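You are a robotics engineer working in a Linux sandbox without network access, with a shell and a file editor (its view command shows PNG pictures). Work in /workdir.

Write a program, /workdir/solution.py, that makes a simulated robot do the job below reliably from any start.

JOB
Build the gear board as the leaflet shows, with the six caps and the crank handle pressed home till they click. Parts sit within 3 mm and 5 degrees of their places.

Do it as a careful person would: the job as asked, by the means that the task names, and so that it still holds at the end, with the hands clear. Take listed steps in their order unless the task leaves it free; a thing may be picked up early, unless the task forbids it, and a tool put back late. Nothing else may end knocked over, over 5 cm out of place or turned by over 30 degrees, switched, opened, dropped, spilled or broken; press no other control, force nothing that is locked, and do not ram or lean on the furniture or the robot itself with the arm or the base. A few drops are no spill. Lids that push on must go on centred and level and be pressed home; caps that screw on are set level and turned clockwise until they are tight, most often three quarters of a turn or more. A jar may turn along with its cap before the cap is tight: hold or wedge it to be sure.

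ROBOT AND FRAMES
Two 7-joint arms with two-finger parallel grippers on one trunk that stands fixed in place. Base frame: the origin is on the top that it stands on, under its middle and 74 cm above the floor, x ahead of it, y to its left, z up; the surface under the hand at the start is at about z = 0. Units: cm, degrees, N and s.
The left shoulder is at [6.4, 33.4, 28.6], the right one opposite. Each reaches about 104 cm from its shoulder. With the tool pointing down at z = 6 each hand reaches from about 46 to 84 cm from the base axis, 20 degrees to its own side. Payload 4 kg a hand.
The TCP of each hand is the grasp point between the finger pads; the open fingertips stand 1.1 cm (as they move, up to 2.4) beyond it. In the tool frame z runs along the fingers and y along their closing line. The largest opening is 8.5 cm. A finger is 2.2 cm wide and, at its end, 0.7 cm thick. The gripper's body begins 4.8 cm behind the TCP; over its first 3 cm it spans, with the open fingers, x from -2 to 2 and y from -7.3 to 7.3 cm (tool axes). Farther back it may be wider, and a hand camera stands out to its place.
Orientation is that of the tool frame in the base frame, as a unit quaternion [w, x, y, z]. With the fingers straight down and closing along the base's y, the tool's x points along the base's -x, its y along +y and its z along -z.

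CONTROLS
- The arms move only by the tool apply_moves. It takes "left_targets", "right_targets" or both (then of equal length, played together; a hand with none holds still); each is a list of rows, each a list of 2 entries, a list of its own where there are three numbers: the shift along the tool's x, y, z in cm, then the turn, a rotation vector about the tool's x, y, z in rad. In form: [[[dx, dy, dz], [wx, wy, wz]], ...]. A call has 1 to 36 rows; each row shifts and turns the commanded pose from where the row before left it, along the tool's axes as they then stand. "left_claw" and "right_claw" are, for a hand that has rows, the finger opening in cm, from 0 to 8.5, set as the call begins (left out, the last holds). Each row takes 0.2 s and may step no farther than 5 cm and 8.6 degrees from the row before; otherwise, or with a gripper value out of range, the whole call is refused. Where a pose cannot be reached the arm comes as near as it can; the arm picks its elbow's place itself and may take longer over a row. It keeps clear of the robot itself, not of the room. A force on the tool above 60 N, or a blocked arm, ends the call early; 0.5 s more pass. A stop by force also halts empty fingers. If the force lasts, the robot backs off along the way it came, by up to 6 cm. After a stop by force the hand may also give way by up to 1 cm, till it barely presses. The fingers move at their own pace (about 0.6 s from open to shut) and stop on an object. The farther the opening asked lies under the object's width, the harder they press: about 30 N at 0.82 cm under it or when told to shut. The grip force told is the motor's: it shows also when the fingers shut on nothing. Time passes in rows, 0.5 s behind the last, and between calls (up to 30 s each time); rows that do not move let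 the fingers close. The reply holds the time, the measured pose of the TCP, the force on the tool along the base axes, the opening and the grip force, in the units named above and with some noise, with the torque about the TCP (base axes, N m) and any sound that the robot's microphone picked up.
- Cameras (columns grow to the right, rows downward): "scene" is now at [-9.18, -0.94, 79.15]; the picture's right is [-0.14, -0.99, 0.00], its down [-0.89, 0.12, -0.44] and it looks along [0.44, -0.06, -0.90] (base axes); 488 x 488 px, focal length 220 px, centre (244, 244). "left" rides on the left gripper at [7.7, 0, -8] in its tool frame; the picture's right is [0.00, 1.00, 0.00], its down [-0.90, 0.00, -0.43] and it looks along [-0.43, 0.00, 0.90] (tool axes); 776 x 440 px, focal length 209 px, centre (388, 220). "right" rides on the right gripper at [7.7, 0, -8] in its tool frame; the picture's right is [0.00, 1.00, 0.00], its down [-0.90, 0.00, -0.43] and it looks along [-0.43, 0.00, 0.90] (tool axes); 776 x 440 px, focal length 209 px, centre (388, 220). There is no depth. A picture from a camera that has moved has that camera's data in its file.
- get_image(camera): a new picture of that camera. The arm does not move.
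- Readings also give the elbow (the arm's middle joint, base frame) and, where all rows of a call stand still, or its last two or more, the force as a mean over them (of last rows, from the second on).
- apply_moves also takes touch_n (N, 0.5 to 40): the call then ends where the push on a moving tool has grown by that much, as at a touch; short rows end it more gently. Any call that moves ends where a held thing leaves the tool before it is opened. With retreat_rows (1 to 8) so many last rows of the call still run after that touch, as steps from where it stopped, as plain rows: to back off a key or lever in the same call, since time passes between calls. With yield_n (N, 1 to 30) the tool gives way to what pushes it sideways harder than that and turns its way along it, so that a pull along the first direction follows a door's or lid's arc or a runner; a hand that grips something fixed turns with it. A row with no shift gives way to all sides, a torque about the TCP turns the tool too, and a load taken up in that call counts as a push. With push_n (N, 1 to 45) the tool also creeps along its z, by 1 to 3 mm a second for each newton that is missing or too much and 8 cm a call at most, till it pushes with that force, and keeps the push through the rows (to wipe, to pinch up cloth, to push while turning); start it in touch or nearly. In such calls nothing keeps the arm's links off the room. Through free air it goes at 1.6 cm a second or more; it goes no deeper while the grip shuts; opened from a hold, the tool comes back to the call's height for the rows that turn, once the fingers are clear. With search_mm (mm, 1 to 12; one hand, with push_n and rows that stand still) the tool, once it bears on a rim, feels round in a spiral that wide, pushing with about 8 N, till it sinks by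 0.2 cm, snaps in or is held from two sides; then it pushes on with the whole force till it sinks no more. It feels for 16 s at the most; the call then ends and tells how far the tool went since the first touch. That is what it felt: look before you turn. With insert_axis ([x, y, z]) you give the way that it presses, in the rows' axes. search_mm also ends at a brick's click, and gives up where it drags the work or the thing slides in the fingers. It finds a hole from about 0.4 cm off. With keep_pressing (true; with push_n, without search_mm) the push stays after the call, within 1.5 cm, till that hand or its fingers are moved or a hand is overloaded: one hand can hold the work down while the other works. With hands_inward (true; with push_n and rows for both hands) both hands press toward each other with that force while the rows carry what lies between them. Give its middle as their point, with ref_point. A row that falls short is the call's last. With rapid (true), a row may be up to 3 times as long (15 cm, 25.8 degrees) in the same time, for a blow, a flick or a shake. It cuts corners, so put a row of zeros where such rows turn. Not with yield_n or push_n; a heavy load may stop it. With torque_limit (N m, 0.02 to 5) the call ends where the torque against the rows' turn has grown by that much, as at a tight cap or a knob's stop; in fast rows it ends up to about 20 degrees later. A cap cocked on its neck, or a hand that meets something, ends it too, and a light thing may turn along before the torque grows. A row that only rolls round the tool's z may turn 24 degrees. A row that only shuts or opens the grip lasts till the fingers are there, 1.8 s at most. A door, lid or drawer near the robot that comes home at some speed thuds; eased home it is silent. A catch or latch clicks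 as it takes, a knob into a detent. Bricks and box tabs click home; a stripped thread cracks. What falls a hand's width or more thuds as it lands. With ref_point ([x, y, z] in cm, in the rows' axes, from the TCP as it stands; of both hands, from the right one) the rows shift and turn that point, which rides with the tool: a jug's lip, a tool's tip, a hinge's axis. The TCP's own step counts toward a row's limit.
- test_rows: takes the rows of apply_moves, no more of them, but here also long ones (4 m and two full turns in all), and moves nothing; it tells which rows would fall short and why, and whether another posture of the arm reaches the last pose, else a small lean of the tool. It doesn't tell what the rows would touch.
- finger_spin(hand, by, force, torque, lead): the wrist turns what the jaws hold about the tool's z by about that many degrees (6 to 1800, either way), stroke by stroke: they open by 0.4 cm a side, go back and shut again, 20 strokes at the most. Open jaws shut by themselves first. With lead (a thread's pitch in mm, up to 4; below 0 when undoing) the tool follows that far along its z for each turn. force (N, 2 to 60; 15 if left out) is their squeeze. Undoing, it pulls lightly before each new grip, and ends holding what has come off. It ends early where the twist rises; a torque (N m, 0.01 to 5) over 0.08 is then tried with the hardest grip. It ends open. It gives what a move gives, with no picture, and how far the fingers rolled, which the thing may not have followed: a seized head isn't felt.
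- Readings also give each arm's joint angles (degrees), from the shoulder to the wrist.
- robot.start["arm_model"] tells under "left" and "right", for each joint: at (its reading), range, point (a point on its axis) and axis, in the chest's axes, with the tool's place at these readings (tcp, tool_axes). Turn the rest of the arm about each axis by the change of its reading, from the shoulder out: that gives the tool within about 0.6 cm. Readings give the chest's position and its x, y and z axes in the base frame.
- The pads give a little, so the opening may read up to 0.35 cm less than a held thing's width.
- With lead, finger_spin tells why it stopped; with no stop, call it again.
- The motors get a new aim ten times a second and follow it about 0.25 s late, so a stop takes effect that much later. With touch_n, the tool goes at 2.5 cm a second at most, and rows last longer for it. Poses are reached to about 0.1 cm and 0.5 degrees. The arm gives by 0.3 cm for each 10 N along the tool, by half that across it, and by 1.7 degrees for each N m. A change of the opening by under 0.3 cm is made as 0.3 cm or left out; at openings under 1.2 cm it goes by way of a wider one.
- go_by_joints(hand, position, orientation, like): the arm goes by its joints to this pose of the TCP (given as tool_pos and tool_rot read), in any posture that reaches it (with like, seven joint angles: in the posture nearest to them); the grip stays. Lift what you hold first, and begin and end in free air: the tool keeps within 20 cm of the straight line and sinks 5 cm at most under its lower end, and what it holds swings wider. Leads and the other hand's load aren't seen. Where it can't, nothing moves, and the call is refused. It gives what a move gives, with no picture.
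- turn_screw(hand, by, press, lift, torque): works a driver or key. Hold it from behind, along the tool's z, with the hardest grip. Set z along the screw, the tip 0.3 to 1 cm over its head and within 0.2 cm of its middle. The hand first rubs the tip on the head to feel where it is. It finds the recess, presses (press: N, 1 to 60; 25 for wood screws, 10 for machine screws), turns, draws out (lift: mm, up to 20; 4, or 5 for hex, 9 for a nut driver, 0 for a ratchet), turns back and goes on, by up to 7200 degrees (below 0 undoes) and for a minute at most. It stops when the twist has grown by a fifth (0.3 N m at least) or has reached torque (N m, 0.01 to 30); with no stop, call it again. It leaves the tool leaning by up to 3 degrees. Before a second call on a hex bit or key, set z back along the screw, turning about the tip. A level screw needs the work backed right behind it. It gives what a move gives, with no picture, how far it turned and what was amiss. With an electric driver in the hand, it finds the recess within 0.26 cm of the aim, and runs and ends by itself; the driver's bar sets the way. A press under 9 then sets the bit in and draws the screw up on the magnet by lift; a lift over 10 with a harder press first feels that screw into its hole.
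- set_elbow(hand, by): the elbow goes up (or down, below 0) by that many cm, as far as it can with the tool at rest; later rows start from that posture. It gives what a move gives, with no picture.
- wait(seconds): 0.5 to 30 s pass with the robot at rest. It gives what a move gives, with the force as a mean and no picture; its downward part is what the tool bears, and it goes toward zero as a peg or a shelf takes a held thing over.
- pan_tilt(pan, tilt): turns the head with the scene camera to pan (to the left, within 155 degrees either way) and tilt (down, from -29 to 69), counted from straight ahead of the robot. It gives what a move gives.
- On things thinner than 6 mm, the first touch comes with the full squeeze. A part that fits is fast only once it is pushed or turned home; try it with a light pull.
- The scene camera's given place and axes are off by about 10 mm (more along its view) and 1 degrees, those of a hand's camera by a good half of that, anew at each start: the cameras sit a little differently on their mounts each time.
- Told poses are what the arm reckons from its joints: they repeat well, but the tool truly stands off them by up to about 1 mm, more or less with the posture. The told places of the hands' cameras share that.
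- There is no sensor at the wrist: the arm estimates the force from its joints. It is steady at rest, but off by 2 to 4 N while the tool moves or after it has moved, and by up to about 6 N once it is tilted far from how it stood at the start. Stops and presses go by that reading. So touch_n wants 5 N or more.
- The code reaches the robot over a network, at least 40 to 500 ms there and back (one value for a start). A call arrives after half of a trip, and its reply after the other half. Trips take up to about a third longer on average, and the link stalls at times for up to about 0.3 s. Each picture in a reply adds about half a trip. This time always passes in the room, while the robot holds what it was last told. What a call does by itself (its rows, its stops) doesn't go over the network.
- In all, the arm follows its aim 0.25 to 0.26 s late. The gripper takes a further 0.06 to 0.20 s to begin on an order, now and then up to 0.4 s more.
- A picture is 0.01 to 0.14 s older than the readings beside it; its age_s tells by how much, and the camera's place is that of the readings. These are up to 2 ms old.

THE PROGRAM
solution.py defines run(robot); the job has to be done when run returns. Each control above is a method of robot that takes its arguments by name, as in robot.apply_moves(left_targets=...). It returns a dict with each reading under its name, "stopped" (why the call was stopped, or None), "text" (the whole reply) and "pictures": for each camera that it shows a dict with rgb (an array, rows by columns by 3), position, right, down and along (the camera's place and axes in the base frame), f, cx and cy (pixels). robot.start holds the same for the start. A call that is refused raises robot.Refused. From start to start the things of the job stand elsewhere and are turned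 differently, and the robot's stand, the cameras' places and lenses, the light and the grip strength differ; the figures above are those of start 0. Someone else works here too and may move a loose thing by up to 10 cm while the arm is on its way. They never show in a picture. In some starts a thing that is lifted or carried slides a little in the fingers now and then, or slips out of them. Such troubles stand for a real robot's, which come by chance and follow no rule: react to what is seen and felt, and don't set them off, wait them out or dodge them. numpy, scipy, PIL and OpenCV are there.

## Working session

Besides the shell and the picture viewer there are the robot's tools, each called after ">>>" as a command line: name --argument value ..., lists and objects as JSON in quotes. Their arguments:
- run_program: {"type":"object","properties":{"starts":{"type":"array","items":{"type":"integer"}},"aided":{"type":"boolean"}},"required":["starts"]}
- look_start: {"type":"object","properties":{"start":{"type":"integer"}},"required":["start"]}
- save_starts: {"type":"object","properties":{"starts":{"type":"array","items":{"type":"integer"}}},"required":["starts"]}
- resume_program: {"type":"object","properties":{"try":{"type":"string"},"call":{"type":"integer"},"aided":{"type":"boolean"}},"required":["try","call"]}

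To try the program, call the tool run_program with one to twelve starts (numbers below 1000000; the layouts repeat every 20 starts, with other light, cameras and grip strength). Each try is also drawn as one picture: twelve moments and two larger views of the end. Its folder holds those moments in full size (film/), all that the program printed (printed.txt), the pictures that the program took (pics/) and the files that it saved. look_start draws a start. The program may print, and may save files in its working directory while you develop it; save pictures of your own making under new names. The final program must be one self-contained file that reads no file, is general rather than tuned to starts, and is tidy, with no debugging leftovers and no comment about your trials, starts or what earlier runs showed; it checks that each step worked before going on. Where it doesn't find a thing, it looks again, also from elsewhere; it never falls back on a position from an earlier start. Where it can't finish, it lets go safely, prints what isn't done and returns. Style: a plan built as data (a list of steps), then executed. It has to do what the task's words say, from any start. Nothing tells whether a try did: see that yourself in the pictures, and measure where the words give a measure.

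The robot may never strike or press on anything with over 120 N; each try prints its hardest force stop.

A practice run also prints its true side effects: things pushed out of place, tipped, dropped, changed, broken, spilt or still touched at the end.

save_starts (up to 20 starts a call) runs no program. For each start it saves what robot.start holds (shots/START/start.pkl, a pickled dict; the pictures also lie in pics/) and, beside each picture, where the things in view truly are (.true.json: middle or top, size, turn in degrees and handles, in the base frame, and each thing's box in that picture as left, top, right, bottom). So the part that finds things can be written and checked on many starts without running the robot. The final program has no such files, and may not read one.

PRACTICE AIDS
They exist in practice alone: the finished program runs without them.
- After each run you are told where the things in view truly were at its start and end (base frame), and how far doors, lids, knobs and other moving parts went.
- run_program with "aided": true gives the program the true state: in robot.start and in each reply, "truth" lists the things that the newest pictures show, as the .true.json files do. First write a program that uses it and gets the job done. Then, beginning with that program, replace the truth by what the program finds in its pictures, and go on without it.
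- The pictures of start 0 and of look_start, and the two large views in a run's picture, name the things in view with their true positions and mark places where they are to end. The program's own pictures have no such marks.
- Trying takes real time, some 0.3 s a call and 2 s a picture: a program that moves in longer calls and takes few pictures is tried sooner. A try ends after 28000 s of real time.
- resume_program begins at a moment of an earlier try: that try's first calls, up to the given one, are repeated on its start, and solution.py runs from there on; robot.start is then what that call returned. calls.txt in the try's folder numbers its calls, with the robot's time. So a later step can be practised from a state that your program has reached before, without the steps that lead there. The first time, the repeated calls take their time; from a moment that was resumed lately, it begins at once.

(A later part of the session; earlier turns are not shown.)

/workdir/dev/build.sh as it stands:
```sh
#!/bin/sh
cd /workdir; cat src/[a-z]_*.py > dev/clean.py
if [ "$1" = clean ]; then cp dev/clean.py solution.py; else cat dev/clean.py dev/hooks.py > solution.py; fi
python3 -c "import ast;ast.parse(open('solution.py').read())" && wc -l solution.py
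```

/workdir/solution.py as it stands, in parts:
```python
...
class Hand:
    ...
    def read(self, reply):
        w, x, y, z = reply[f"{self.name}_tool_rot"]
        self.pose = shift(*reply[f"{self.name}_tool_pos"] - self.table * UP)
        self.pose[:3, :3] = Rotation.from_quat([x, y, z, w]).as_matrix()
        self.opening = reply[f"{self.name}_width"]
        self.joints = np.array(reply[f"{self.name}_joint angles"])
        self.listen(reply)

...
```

```bash
cd /workdir && sed -n 980,1290p solution.py
```

```text
        off = place_of(pose - place.seat)
        return pose if found.is_clear() and length(off[:2]) < 0.25 and -0.5 < off[2] < 1.4 else None

    def check(self, place):
        """Looks at a place, if need be twice, and tells whether its part is on it."""
        spot = place_of(self.board @ place.seat)
        self.engage_near(spot)
        spin = np.clip(self.hand.stance(self.hand.pose)[3], 30, 330)
        for tilt, roll in ((15, 0), (10, 15)):
            place.pose = self.sight_placed(place, self.look_at(spot, CLOSE_LOOK - 3, spin, tilt, roll))
            if place.filled:
                return True
        place.clicked = False
        return False

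    # ------------------------------------------------------------ the loose parts

    def is_spoken_for(self, part, point, view):
        """Whether what shows at a point is the leaflet's print or belongs to the board."""
        eye, end = carry(inverse(self.hand.leaflet), [place_of(view.pose), point])
        _, across, up = eye + (end - eye) * eye[0] / (eye[0] - end[0])
        if eye[0] < 0 < end[0] + 0.5 and abs(across) < LEAFLET_HALF_WIDTH and up < LEAFLET_HEIGHT:
            return True
        on_board = carry(inverse(self.board), point)
        return not part.teeth and any(length((on_board - place_of(place.seat))[:2]) < 1.2
                                      for place in self.places if place.filled == (place.part is CAP))

    def wanted(self):
        return list(dict.fromkeys(place.part for place in self.places if not place.filled))

    def missing(self, part):
        """How many parts of this kind are neither on their places nor known to lie somewhere."""
        return (sum(place.part is part and not place.filled for place in self.places)
                - sum(item.part is part for item in self.loose))

    def is_known(self, point):
        """Whether a point lies on or right beside one of the known loose parts."""
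        return any(length((item.part.middle(item.pose) - point)[:2]) < item.part.radius + 0.5
                   for item in self.loose)

    def note(self, part, pose):
        self.loose = [item for item in self.loose if item.part is not part
                      or part is CAP and length(part.middle(item.pose) - part.middle(pose)) > 1.2]
        self.loose.append(Loose(part, settled(part, pose)))

    def survey(self, spot, sought=None):
        """Notes the parts that stand around a spot; looks closer where `sought` may have tumbled."""
        self.engage_near(spot)
        spin = next(self.spins)
        views = [self.look_at(spot, WIDE_LOOK, spin, roll=roll) for roll in (-12, 12)]
        self.loose = [item for item in self.loose
                      if length((place_of(item.pose) - spot)[:2]) > SURVEY_RADIUS
                      or fit_part(views, item.part, item.pose, [0.3] * 3, 1, (3, 2)).is_clear()]
        doubtful = []
        for part in self.wanted():
            points = [point for point in find_spots(views, part, spot, SURVEY_RADIUS)
                      if not self.is_spoken_for(part, point, views[0])]
            for point in points[:20 if part is CAP else 3]:
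                if self.missing(part) <= 0 or self.is_known(point):
                    continue
                found = fit_standing(views, part, point)
                if found and (found.match > 0.8 or part is not sought):
                    self.note(part, found.pose)
                elif part is sought:
                    doubtful.insert(0 if found else len(doubtful), point)
        for point in doubtful[:2]:
            if self.missing(sought) > 0 and not self.is_known(point):
                self.examine(sought, point)

    def examine(self, part, point):
        """Looks at a point from three sides and notes the part there, however it lies."""
        self.engage_near(point)
        views = [self.look_at(point, CLOSE_LOOK, 45, tilt, roll)
                 for tilt, roll in ((0, 25), (30, 0), (0, -25))]
        for point in find_spots(views, part, point, 3.0)[:2]:
            found = fit_tumbled(views, part, point)
            if found.is_clear() and not self.is_spoken_for(part, part.middle(found.pose), views[0]):
                self.note(part, found.pose)
                return

    def search(self, part, spots):
        for spot in spots:
            if self.missing(part) > 0:
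                self.survey(carry(self.layout, [*spot, 0]), part)

    def find_loose(self, part):
        """The loose parts of this kind, nearest first. Where one is missing, looks all around."""
        self.search(part, TRAY_SPOTS + OTHER_SPOTS)
        known = [item for item in self.loose if item.part is part]
        if not known:
            raise Setback(f"no {part.name} is to be found")
        return sorted(known, key=lambda item: length(place_of(item.pose - self.board)))

    def confirm(self, item, views):
        """Refits a loose part in fresh pictures; its height and lean take two or more of them.

        Where it has gone or lies otherwise than was thought, it is looked for anew.
        """
        part, before = item.part, item.pose
        shifts, lean = (0.5, 0.5, 0.4 if views[1:] else 0.05), 0.3
        if item.is_tumbled():
            shifts, lean = ([0.3] * 3, 4) if views[1:] else ([0.15] * 3, 2)
        found = fit_part(views, part, before, shifts, lean, (8, 4, 2, 2))
        if views[1:] and found.match < 0.8:
            other = fit_tumbled(views, part, part.middle(found.pose))
            found = other if other.match > found.match + 0.1 else found
        if not found.is_clear():
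            self.loose.remove(item)
            self.examine(part, part.middle(before))
            raise Setback(f"the {part.name} is no longer where it was")
        item.pose = settled(part, nearest_turn(found.pose, part.period, before))
        if length(step_between(before, item.pose)[3:]) > 15:
            raise Setback(f"the {part.name} lies otherwise than it seemed")
# ---------------------------------------------------------------- the job

CARRY_HEIGHT = 7.6          # of a held part's underside: above the pegs and caps
RIDING = 0.6                # a gear that stands this high rides on its neighbour's teeth
TRIES = 7
GRIP_TILTS = (15, 10, 20, 5, 25, 0, 30, -10, -20, 40)
PRESS_TILTS = (0, 10, 15, 20, 25, 30, 40, -10, -20, -30)
STEEP_TILTS = (50, 55, 60)  # for the crank handle, which cannot be stood up to be gripped anew
LOW_TILT, HIGH_TILT = -30, 65       # how far the hand can tilt with its fingers at the table
RELAY_COST = 1.0            # of setting a part down and gripping it anew, as `strain` counts
# Shifts along and across the fingers to try, in turn, where a part does not go on.
TRIAL_SHIFTS = [(0, 0), (0, 0), (0.12, 0), (-0.12, 0), (0, 0.12), (0, -0.12), (0.25, 0), (-0.25, 0)]
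# Ever firmer presses: the force that ends each, and its step, which adds to that force.
PRESSES = [(16, 0.1), (28, 0.1), (40, 0.1), (40, 0.22)]


@dataclass
class Transfer:
    """A way to move a part."""
    cost: float = np.inf
    hand: Hand = None
    grasp: np.ndarray = None    # the tool's pose in the part's frame
    width: float = None         # of the part between the fingers
    goal: np.ndarray = None     # the part's pose at the end


def opening_for(width):
    return min(width + 1.8, WIDEST)


def grasp_pose(part, spin, tilt):
    """The tool's pose in a part's frame, with the fingers tilted about their closing line."""
    sine, cosine = np.sin(np.radians(tilt)), np.cos(np.radians(tilt))
    tip = shift(-0.55 * np.clip(3 * sine, -1, 1) * cosine, 0, part.grip + 1.1 * abs(sine))
    return turn(z=spin) @ tip @ attitude(0, tilt) @ shift(z=-FINGERTIP)


def pressing_pose(spin, tilt):
    """The tool's pose that sets the shut fingertips, or their lower edge, on the origin."""
    return attitude(spin, tilt) @ shift(1.0 * np.sign(tilt), 0, -FINGERTIP)


class Job(Desk):
    """Carries out the steps of the plan."""

    def __init__(self, robot, plan):
        super().__init__(robot, list(dict.fromkeys(place for _, place in plan)))
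        # The part in the hand: where it lay, its pose in the tool's frame, and its width.
        self.source = self.held = self.width = None

    # ------------------------------------------------------------ keeping clear

    def stacked_on(self, place):
        """A place and the other one on the same peg."""
        return [other for other in self.places if length(place_of(other.seat - place.seat)[:2]) < 1]

    def obstacles(self, without):
        """What stands in a hand's way, as upright cylinders of x, y, radius and top."""
        things = [(item.part, item.pose) for item in self.loose if item not in without]
        things += [(place.part, self.board @ place.seat) for place in self.places
                   if place.filled and place not in without]
        cylinders = [(0, 0, 5, 90)] + [(*hand.shoulder[:2], 7, 40) for hand in self.hands]
        for part, pose in things:
            for low, high, radius in ((0, 1.0, part.radius), (0, part.height, part.width / 2)):
                ends = carry(pose, [(0, 0, low), (0, 0, high)])
                cylinders.append((*ends.mean(0)[:2], radius + length(ends[1, :2] - ends[0, :2]) / 2,
                                  ends[:, 2].max() + radius * np.sin(np.radians(lean_of(pose)))))
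        cylinders += [(*place_of(self.board @ place.seat)[:2], 0.5, PEG_TOP) for place in self.places
                      if place.part.teeth and place not in without]
        return np.array(cylinders)

    def strain(self, hand, pose, points, cylinders):
        """The cost of a tool pose by how near it is to the arm's limits and to other things."""
        steep = max(0, 150 - lean_of(pose))
        if steep > 40:
            return np.inf
        inward, outward = np.minimum(hand.leeway(pose), hand.leeway(shift(z=7) @ pose))
        spin = hand.stance(pose)[3]
        across = -hand.side * bearing(carry(pose, [0, 0, -WRIST]) - hand.shoulder)
        if min(inward, outward) < 0 or abs(spin - 180) > 162 - steep or across > 78:
            return np.inf
        lowest = np.where(points[:, 2] < -4, TRAY_RIM + 0.5, 0.05)
        points = carry(pose, points)
        apart = np.hypot(points[:, :1] - cylinders[:, 0], points[:, 1:2] - cylinders[:, 1])
        over_board = np.abs(carry(inverse(self.board), points)) - [*BOARD_HALF, BOARD_TOP - 0.5]
        room = min(np.maximum(apart - cylinders[:, 2], points[:, 2:] - cylinders[:, 3]).min(),
                   over_board.max(1).min(), hand.room_to_leaflet(pose) - 1)
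        if room < 0.15 or (points[:, 2] < lowest).any():
            return np.inf
        tried = sum(length(place_of(pose - other)[:2]) < 5
                    and length(step_between(pose, other)[3:]) < 25 for other in hand.unreached)
        return (3 * tried + 3 * max(0, 0.9 - room) + 0.1 * max(0, 2 - inward) + 0.1 * max(0, 8 - outward)
                + 0.02 * max(0, across - 45) + 0.15 * max(0, across - 66)
                + 0.03 * max(0, abs(spin - 180) - 145) + 0.002 * spin + 0.03 * steep)

    def easiest(self, tools, opening, place):
        """Of several pairs of a cost and a pose of the tool, the best pose and the hand for it."""
        points, around = hand_points(opening), self.obstacles(self.stacked_on(place))
        cost, hand, tool = min(((self.strain(hand, tool, points, around) + extra
                                 + 0.3 * (hand is not self.hand), hand, tool)
                                for extra, tool in tools for hand in self.hands), key=lambda way: way[0])
        if not np.isfinite(cost):
            raise Setback(f"neither hand reaches the {place.name}")
        self.engage(hand, place_of(tool))
        return hand, tool

    def plan_transfer(self, item, seat, period, around):
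        """The easiest way to take a part to a seat, on which it may be turned by `period`."""
        part = item.part
        spins = np.arange(0, 359.9, part.period / max(1, round(part.period / 12)) or 12)
        apart = spins[:, None] - spins
        barred = np.where(np.abs(wrap(apart, period or spins[1])) < 0.1, 0, np.inf)
        at_source, at_seat = hand_points(opening_for(part.width)), hand_points(part.width + 1)
        ways = [Transfer()]
        for hand, tilt in itertools.product(self.hands, GRIP_TILTS + STEEP_TILTS * (part is CRANK)):
            grasps = [grasp_pose(part, spin, tilt) for spin in spins]
            take = np.array([self.strain(hand, item.pose @ g, at_source, around) for g in grasps])
            if np.isfinite(take).any():
                put = np.array([self.strain(hand, seat @ g, at_seat, around) for g in grasps])
                extra = 0.02 * abs(tilt - 15) + 0.2 * (hand is not self.hand)
                costs = take[:, None] + put + barred + extra
                first, last = np.unravel_index(costs.argmin(), costs.shape)
                ways.append(Transfer(costs[first, last], hand, grasps[first], part.width,
                                     seat @ turn(z=-apart[first, last])))
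        return min(ways, key=lambda way: way.cost)

    def plan_relay(self, item, seat, rests, around):
        """The easiest way to a spot on a tray from which the part can go on to its seat."""
        part, ways = item.part, [Transfer()]
        for rest, yaw in itertools.product(rests, np.arange(0, part.period or 1, 90)):
            rest = shift(*rest) @ turn(z=yaw)
            ways.append(self.plan_transfer(item, rest, part.period, around))
            if np.isfinite(ways[-1].cost):
                onward = self.plan_transfer(Loose(part, rest), seat, part.period, around)
                ways[-1].cost += RELAY_COST + onward.cost
        return min(ways, key=lambda way: way.cost)

    def plan_righting(self, item, rests, around):
        """A way to take an overturned part across its rim and set it on a tray, more upright.

        Where it cannot be stood up at once, it is to lie so that it is easy to go on with.
        """
        part, width = item.part, 2 * item.part.radius - 0.1
        points = hand_points(opening_for(width))
        picks, puts = [], [Transfer()]
        for spin, tilt in itertools.product(range(0, 360, 10), range(-180, 180, 10)):
            tool = item.pose @ shift(z=part.waist) @ attitude(spin, tilt) @ shift(z=0.6 - FINGERTIP)
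            lift = max(0, part.lowest(item.pose) + 0.2 - carry(tool, points)[:, 2].min())
            if abs(tool[2, 1]) < 0.12 and lift < 1.0 and width < WIDEST - 0.8:
                tool = shift(z=lift) @ tool
                left = max(0, tilt - HIGH_TILT, LOW_TILT - tilt) * (part is not CRANK)
                picks += [(self.strain(hand, tool, points, around) + left / 15, hand, tool)
                          for hand in self.hands]
        cost, hand, tool = min(picks, key=lambda pick: pick[0], default=(np.inf, None, None))
        if not np.isfinite(cost):
            return Transfer()
        grasp = inverse(item.pose) @ tool
        tilts = range(LOW_TILT, HIGH_TILT + 1, 5)
        for rest, yaw, tilt in itertools.product(rests, range(0, 360, 20), tilts):
            goal = attitude(yaw, tilt) @ inverse(grasp)
            lowest = min(part.lowest(goal), carry(goal @ grasp, points)[:, 2].min() - 0.1)
            goal = shift(*rest[:2] - part.middle(goal)[:2], rest[2] - lowest) @ goal
            left = abs(lean_of(goal) - 87 * (part is CRANK))
            extra = left / 15 + self.strain(hand, goal @ grasp, points, around)
            if lean_of(goal) > 50:
                onward = shift(*rest + 3.5 * UP) @ attitude(bearing(goal[:3, 2]) + 180, LOW_TILT)
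                extra += min(5, *(self.strain(other, onward, points, around) for other in self.hands))
            puts.append(Transfer(cost + extra, hand, grasp, width, goal))
        return min(puts, key=lambda way: way.cost)

    def plan_route(self, item, place):
        """The way to a place or, where that is awkward, to a handier spot on a tray.

        Also tells whether it is the former.
        """
        part, seat = item.part, self.board @ place.seat
        around = self.obstacles([item] + self.stacked_on(place))
        way = direct = self.plan_transfer(item, seat, part.period, around)
        rooms = [(np.hypot(*(around[:, :2] - rest[:2]).T) - around[:, 2]).min() for rest in self.rests]
        rests = [rest for rest, room in zip(self.rests, rooms) if room > part.radius + 0.5]
        if direct.cost > RELAY_COST + 0.8 and part is not CRANK:
            way = min(direct, self.plan_relay(item, seat, rests, around), key=lambda way: way.cost)
        if not np.isfinite(way.cost) and item.is_tumbled():
            way = self.plan_righting(item, rests, self.obstacles([item]))
        return way, way is direct

    def choose(self, place):
        """The nearest part for a place that a hand can take, with what `plan_route` tells of it."""
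        items = self.find_loose(place.part)
        for item in items:
            way, is_direct = self.plan_route(item, place)
            if np.isfinite(way.cost):
                return item, way, is_direct
        self.loose.remove(items[0])
        self.examine(place.part, place.part.middle(items[0].pose))
        raise Setback(f"neither hand can take the {place.part.name} to its place")

    # ------------------------------------------------------------ handling
```

```bash
cd /workdir && sed -n 1290,1560p solution.py
```

```text
    # ------------------------------------------------------------ handling

    def take(self, item, way):
        """Grips a part, after a close look and one more just above it."""
        part = item.part
        hand = way.hand
        self.engage(hand, place_of(item.pose), place_of(way.goal))
        _, _, _, spin, tilt, _ = hand.stance(item.pose @ way.grasp)
        close = self.look_at(place_of(item.pose), CLOSE_LOOK, spin, min(tilt, 20))
        self.confirm(item, [close])
        tool = item.pose @ way.grasp
        upward = UP - tool[:3, 1] * tool[2, 1]
        depth = ((carry(item.pose, part.model[0].rings) - carry(tool, FINGERTIP * UP)) @ upward).max()
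        above = shift(*upward * (depth + 1.0 + 0.5 * item.is_tumbled())) @ tool
        hand.travel(shift(z=max(SAFE_HEIGHT - above[2, 3], 1.5)) @ above, claw=opening_for(way.width))
        if hand.slide(above, step=0.5, touch=10):
            raise Setback(f"something is in the way to the {part.name}")
        nearest = hand.look()
        self.confirm(item, [nearest, close])
        if not item.is_tumbled():
            self.confirm(item, [nearest])
        if hand.slide(item.pose @ way.grasp, step=0.25, touch=8):
            raise Setback(f"something is in the way to the {part.name}")
        hand.grip(0)
        self.loose.remove(item)
        if abs(hand.opening / way.width - 1) > 0.14:
            raise Setback(f"the fingers missed the {part.name}")
        self.hold(item)
        self.held[1, 3] -= carry(self.held, (part.grip + 0.5) * UP)[1]

    def hold(self, item):
        self.source, self.held, self.width = item, inverse(self.hand.pose) @ item.pose, self.hand.opening

    def is_holding(self):
        return self.source is not None and self.hand.opening > 0.8 * self.width

    def carry_over(self, goal):
        """Lifts the held part and brings it over a pose."""
        hand, part = self.hand, self.source.part
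        over = shift(z=CARRY_HEIGHT - part.lowest(goal)) @ goal @ inverse(self.held)
        hand.rise(max(over[2, 3], hand.pose[2, 3] + CARRY_HEIGHT - part.lowest(hand.pose @ self.held)))
        if not self.is_holding():
            raise Setback(f"the {part.name} has slipped out")
        hand.travel(over)

    def sight_held(self, view):
        """The pose of the held part in the tool's frame; it may have slid in the fingers."""
        part, pose = self.source.part, view.tool @ self.held
        view = self.past_tops(view, self.board) if part.teeth else view
        axes = pose @ turn(z=bearing((inverse(pose) @ view.tool)[:3, 1]) - 90) @ shift(z=part.grip + 0.5)
        spread = np.array([0.3, 0.1, 0.12, 0.7, 2.0, 5 if part.teeth else 0.01])
        spread[2:5] *= 2 if self.source.is_tumbled() else 1
        fits = []
        for slid in (0, 0.25, -0.25, 0.5, -0.5):
            guess = axes @ shift(slid) @ inverse(axes) @ pose
            fits.append(fit([view], part.model, guess, spread, (4, 3, 2), axes @ shift(slid)))
            if fits[-1].match > 0.7:
                break
        best = max(fits, key=lambda found: found.match - 0.2 * length(place_of(found.pose - pose)))
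        if best.match < 0.4:
            raise Setback(f"the {part.name} does not sit well in the fingers")
        return inverse(view.tool) @ best.pose

    def sight_seat(self, place):
        """Looks at the held part and the board. Returns the pose of the place's seat."""
        view = self.hand.look()
        self.held = self.sight_held(view)
        view = view.without([(place.part.model[0], view.tool @ self.held)])
        seat = self.sight_board(view) @ place.seat
        if place.part is CRANK:
            wheel = self.places[0]
            on_wheel = inverse(wheel.seat) @ place.seat
            found = fit([self.past_tops(view, self.board)], wheel.part.model[::2],
                        seat @ inverse(on_wheel), [0.1, 0.1, 0.05, 0.2, 0.2, 5])
            if not found.is_clear():
                raise Setback("the crank hole is not to be seen")
            seat = found.pose @ on_wheel
        return nearest_turn(seat, place.part.period, view.tool @ self.held)

    def insert(self, place, goal):
        """Lowers the held part onto its place, giving way to the side where it catches."""
        hand, part = self.hand, place.part
        for above in (0.9, 0.55, 0.3):
            hand.slide(shift(z=part.depth + above) @ goal, step=0.3)
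        free, way = place_of(goal), place_of(goal - hand.pose)
        for force in (5, 8, 9, 10):
            way[2] = goal[2, 3] - 0.45 - hand.pose[2, 3]
            hand.slide(shift(*way) @ hand.pose, step=0.135, touch=force)
            gap = hand.pose[2, 3] - goal[2, 3]
            if gap < 0.35:
                return True
            way = 1.5 * (place_of(hand.pose) - free)
            free += way
            if gap > part.depth - 0.3 and force > 5 and length(way[:2]) < 0.05:
                break
        return False

    def turn_true(self, place):
        """Turns the held gear on its peg till its teeth stand as the leaflet shows."""
        for _ in range(3):
            seat = self.sight_seat(place)
            turned = bearing((inverse(seat) @ self.hand.pose @ self.held)[:3, 0])
            if abs(turned) < 1.2:
                return
            self.hand.slide(seat @ turn(z=-turned) @ inverse(seat) @ self.hand.pose, step=0.1)

    def let_go(self):
        self.hand.grip(min(self.width + 1, WIDEST))
        self.source = self.held = None
        self.hand.rise()

    def put_on(self, place, goal):
        hand, part = self.hand, place.part
        self.carry_over(goal)
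        for trial in TRIAL_SHIFTS:
            gap = (hand.pose @ self.held)[2, 3] - goal[2, 3] - part.depth
            hand.slide(shift(z=1.4 - gap) @ hand.pose, step=0.5, touch=12 if gap > 1.4 else None)
            tool = self.sight_seat(place) @ inverse(self.held)
            tool = shift(*(tool[:3, :2] @ trial)[:2]) @ tool
            hand.sounds.clear()
            if self.insert(place, tool):
                try:
                    if part.teeth:
                        self.turn_true(place)
                finally:
                    self.let_go()
                place.clicked = hand.sounds[-1:] in (["snap"], ["click"])
                return
        raise Setback(f"the {place.name} does not go on")

    def set_down(self, pose):
        """Carries the held part to a pose on the table or a tray, and lets it go there."""
        hand = self.hand
        self.carry_over(pose)
        tool = pose @ inverse(self.held)
        hand.slide(shift(z=1.2) @ tool, step=0.5, touch=8)
        hand.slide(shift(z=-0.6) @ tool, step=0.12, touch=5)
        self.let_go()

    def release(self):
        """Sets down what is still held, and opens the fingers."""
        hand = self.hand
        hand.grip(None)
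        if self.is_holding():
            self.set_down(self.source.pose)
        self.source = self.held = None
        hand.grip(max(hand.opening, 4.5))

    def recover(self, place, setback):
        """After a setback: frees the hand and looks at the work afresh."""
        self.release()
        spot = place_of(self.hand.pose) * [1, 1, 0]
        if isinstance(setback, BoardLost):
            for hand in self.hands:
                self.stand_aside(hand)
            self.board = nearest_turn(self.search_board(), 180, self.board)
        if not self.check(place) and self.missing(place.part) > 0:
            self.survey(spot, place.part)

    # ------------------------------------------------------------ the steps

    def fit(self, place):
        """Fetches a part and puts it on its place."""
        if place.filled:
            return
        for _ in range(4):
            item, way, is_direct = self.choose(place)
            self.take(item, way)
            if is_direct:
                self.put_on(place, way.goal)
                break
            self.set_down(way.goal)
            self.survey(place_of(way.goal) * [1, 1, 0], place.part)
        if not self.check(place):
            raise Setback(f"the {place.name} is not on its seat")

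    def mesh(self, place):
        """Turns a gear on its peg till it is down and its teeth stand as the leaflet shows."""
        self.fit(place)
        part = place.part
        raised, turned = place.errors()
        if raised < RIDING and abs(turned) < 2.8:
            return
        found = place.seat @ shift(z=raised * (raised > RIDING)) @ turn(z=turned)
        tools = [(0.02 * abs(tilt - 15), self.board @ found @ grasp_pose(part, spin, tilt))
                 for spin in range(0, 360, 12) for tilt in (0, 15, 25)]
        hand, tool = self.easiest(tools, part.width + 1.2, place)
        grasp = inverse(self.board @ found) @ tool
        hand.travel(shift(z=SAFE_HEIGHT - tool[2, 3]) @ tool, claw=part.width + 1.2)
        board = self.sight_board(hand.look())
        if hand.slide(board @ found @ grasp, step=0.3, touch=8):
            raise Setback(f"something is in the way to the {part.name}")
        hand.grip(0)
        self.hold(Loose(part, board @ found))
        try:
            self.turn_true(place)
            if raised > RIDING:
                hand.slide(shift(z=-raised - 0.3) @ hand.pose, step=0.12, touch=5)
        finally:
            self.let_go()
        if not self.check(place) or place.errors()[0] > RIDING or abs(place.errors()[1]) > 3.3:
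            raise Setback(f"the {part.name} does not mesh")

    def press(self, place):
        """Presses a cap or the crank handle with shut fingertips, ever harder till it clicks."""
        self.fit(place)
        if place.clicked:
            return
        top = self.board @ shift(*place_of(place.pose)[:2], place.seat[2, 3] + place.part.height)
        tools = [(0.03 * abs(tilt) + 0.5 * (tilt != 0), top @ pressing_pose(spin, tilt))
                 for spin in range(0, 360, 15) for tilt in PRESS_TILTS]
        hand, tool = self.easiest(tools, 0, place)
        over_board = inverse(self.board) @ tool
        hand.travel(shift(z=max(SAFE_HEIGHT - tool[2, 3], 1.5)) @ tool, claw=0)
        self.sight_board(hand.look())
        tool = self.board @ over_board
        hand.slide(shift(z=1.0) @ tool, step=0.5)
        hand.slide(shift(z=0.8) @ tool)
        hand.sounds.clear()
        for force, step in PRESSES:
            hand.slide(shift(z=-2.8) @ hand.pose, step=step, touch=force)
            if hand.sounds:
                break
        is_down = abs(hand.pose[2, 3] - tool[2, 3]) < 0.3
        hand.rise()
        hand.grip(4.5)
        place.clicked = hand.sounds[-1] != "pop" if hand.sounds else is_down
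        if not place.clicked:
            raise Setback(f"the {place.name} has not clicked")

    def inspect(self, place):
        """A last look at a place; whatever has come amiss there is put right."""
        self.check(place)
        (self.mesh if place.part.teeth else self.press)(place)

    def perform(self, action, place):
        """Carries out a step; after a setback it takes stock and tries again."""
        trouble = None
        for _ in range(TRIES):
            try:
                if trouble:
                    self.recover(place, trouble)
                return getattr(self, action)(place)
            except (Setback, self.robot.Refused) as setback:
                print(f"{action} {place.name}: {setback}")
                trouble = setback
        raise Setback(f"{action} {place.name} has failed {TRIES} times")

    def withdraw(self):
        """Frees the hands and takes them clear of the work."""
        for move in [self.release] + [lambda hand=hand: self.stand_aside(hand) for hand in self.hands]:
            try:
                move()
            except (Setback, self.robot.Refused) as why:
                print(f"While withdrawing: {why}")


def run(robot):
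    plan = make_plan()
    job = Job(robot, plan)
    done = 0
    try:
        job.prepare()
        for action, place in plan:
            job.perform(action, place)
            done += 1
        print("The gear board is built.")
    except Exception as why:        # whatever it is, the hands still have to let go
        print(f"Stopped: {why}")
        print("Not done:", ", ".join(f"{action} {place.name}" for action, place in plan[done:]))
    job.withdraw()
```

```bash
cd /workdir && for f in src/[a-z]_*.py; do echo $f; head -3 $f | cut -c1-60 | cat -A | cut -c1-60; done; python3 - <<'E'
import glob
for f in sorted(glob.glob('/workdir/src/[a-z]_*.py'))[1:]:
    s=open(f).read().strip('\n')
    open(f,'w').write('\n\n'+s+'\n')
f='/workdir/src/a_head.py'
s=open(f).read().strip('\n'); open(f,'w').write(s+'\n')
E
dev/build.sh clean; grep -n -B3 '^# -----' solution.py | cut -c1-90; grep -n -i 'truth\|hook\|debug\|open(' solution.py
```

```text
src/a_head.py
"""Builds the gear board: six gears onto their pegs, six cap
$
Units are cm, degrees, N and s. A pose is a 4 x 4 matrix, in
src/b_vision.py
# ----------------------------------------------------------
$
# Each material as a sector in log-chroma: its range of hue 
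src/c_kit.py
# ----------------------------------------------------------
$
TRAY_FLOOR, TRAY_RIM, BOARD_TOP, WASHER_TOP, PEG_TOP = 0.4, 
src/d_hand.py
# ----------------------------------------------------------
$
DOWN = turn(y=180)$
src/e_find.py
# ----------------------------------------------------------
$
GRID = 0.25     # cm to a cell in the maps of the table$
src/f_desk.py
# ----------------------------------------------------------
$
CLOSE_LOOK, WIDE_LOOK = 19.0, 33.0      # distances of the c
src/g_job.py
# ----------------------------------------------------------
$
CARRY_HEIGHT = 7.6          # of a held part's underside: ab
1564 solution.py
15-UP = np.array([0.0, 0.0, 1.0])
16-
17-
18:# ---------------------------------------------------------------- poses
--
78-    return np.stack([radius * np.cos(angle), radius * np.sin(angle)], axis=-1)
79-
80-
81:# ---------------------------------------------------------------- seeing
--
296-               np.sqrt(np.diag(covariance)), edges, solids[0])
297-
298-
299:# ---------------------------------------------------------------- the kit and the pla
--
428-            + [("inspect", place) for place in gears + caps + [crank]])
429-
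430-
431:# ---------------------------------------------------------------- a hand
--
637-        return view
638-
639-
640:# ---------------------------------------------------------------- finding things
--
791-    return shift(*part.middle(pose)[:2], floor) @ turn(z=bearing(pose[:3, 0]))
792-
793-
794:# ---------------------------------------------------------------- knowing the desk
--
1094-            raise Setback(f"the {part.name} lies otherwise than it seemed")
1095-
1096-
1097:# ---------------------------------------------------------------- the job
```

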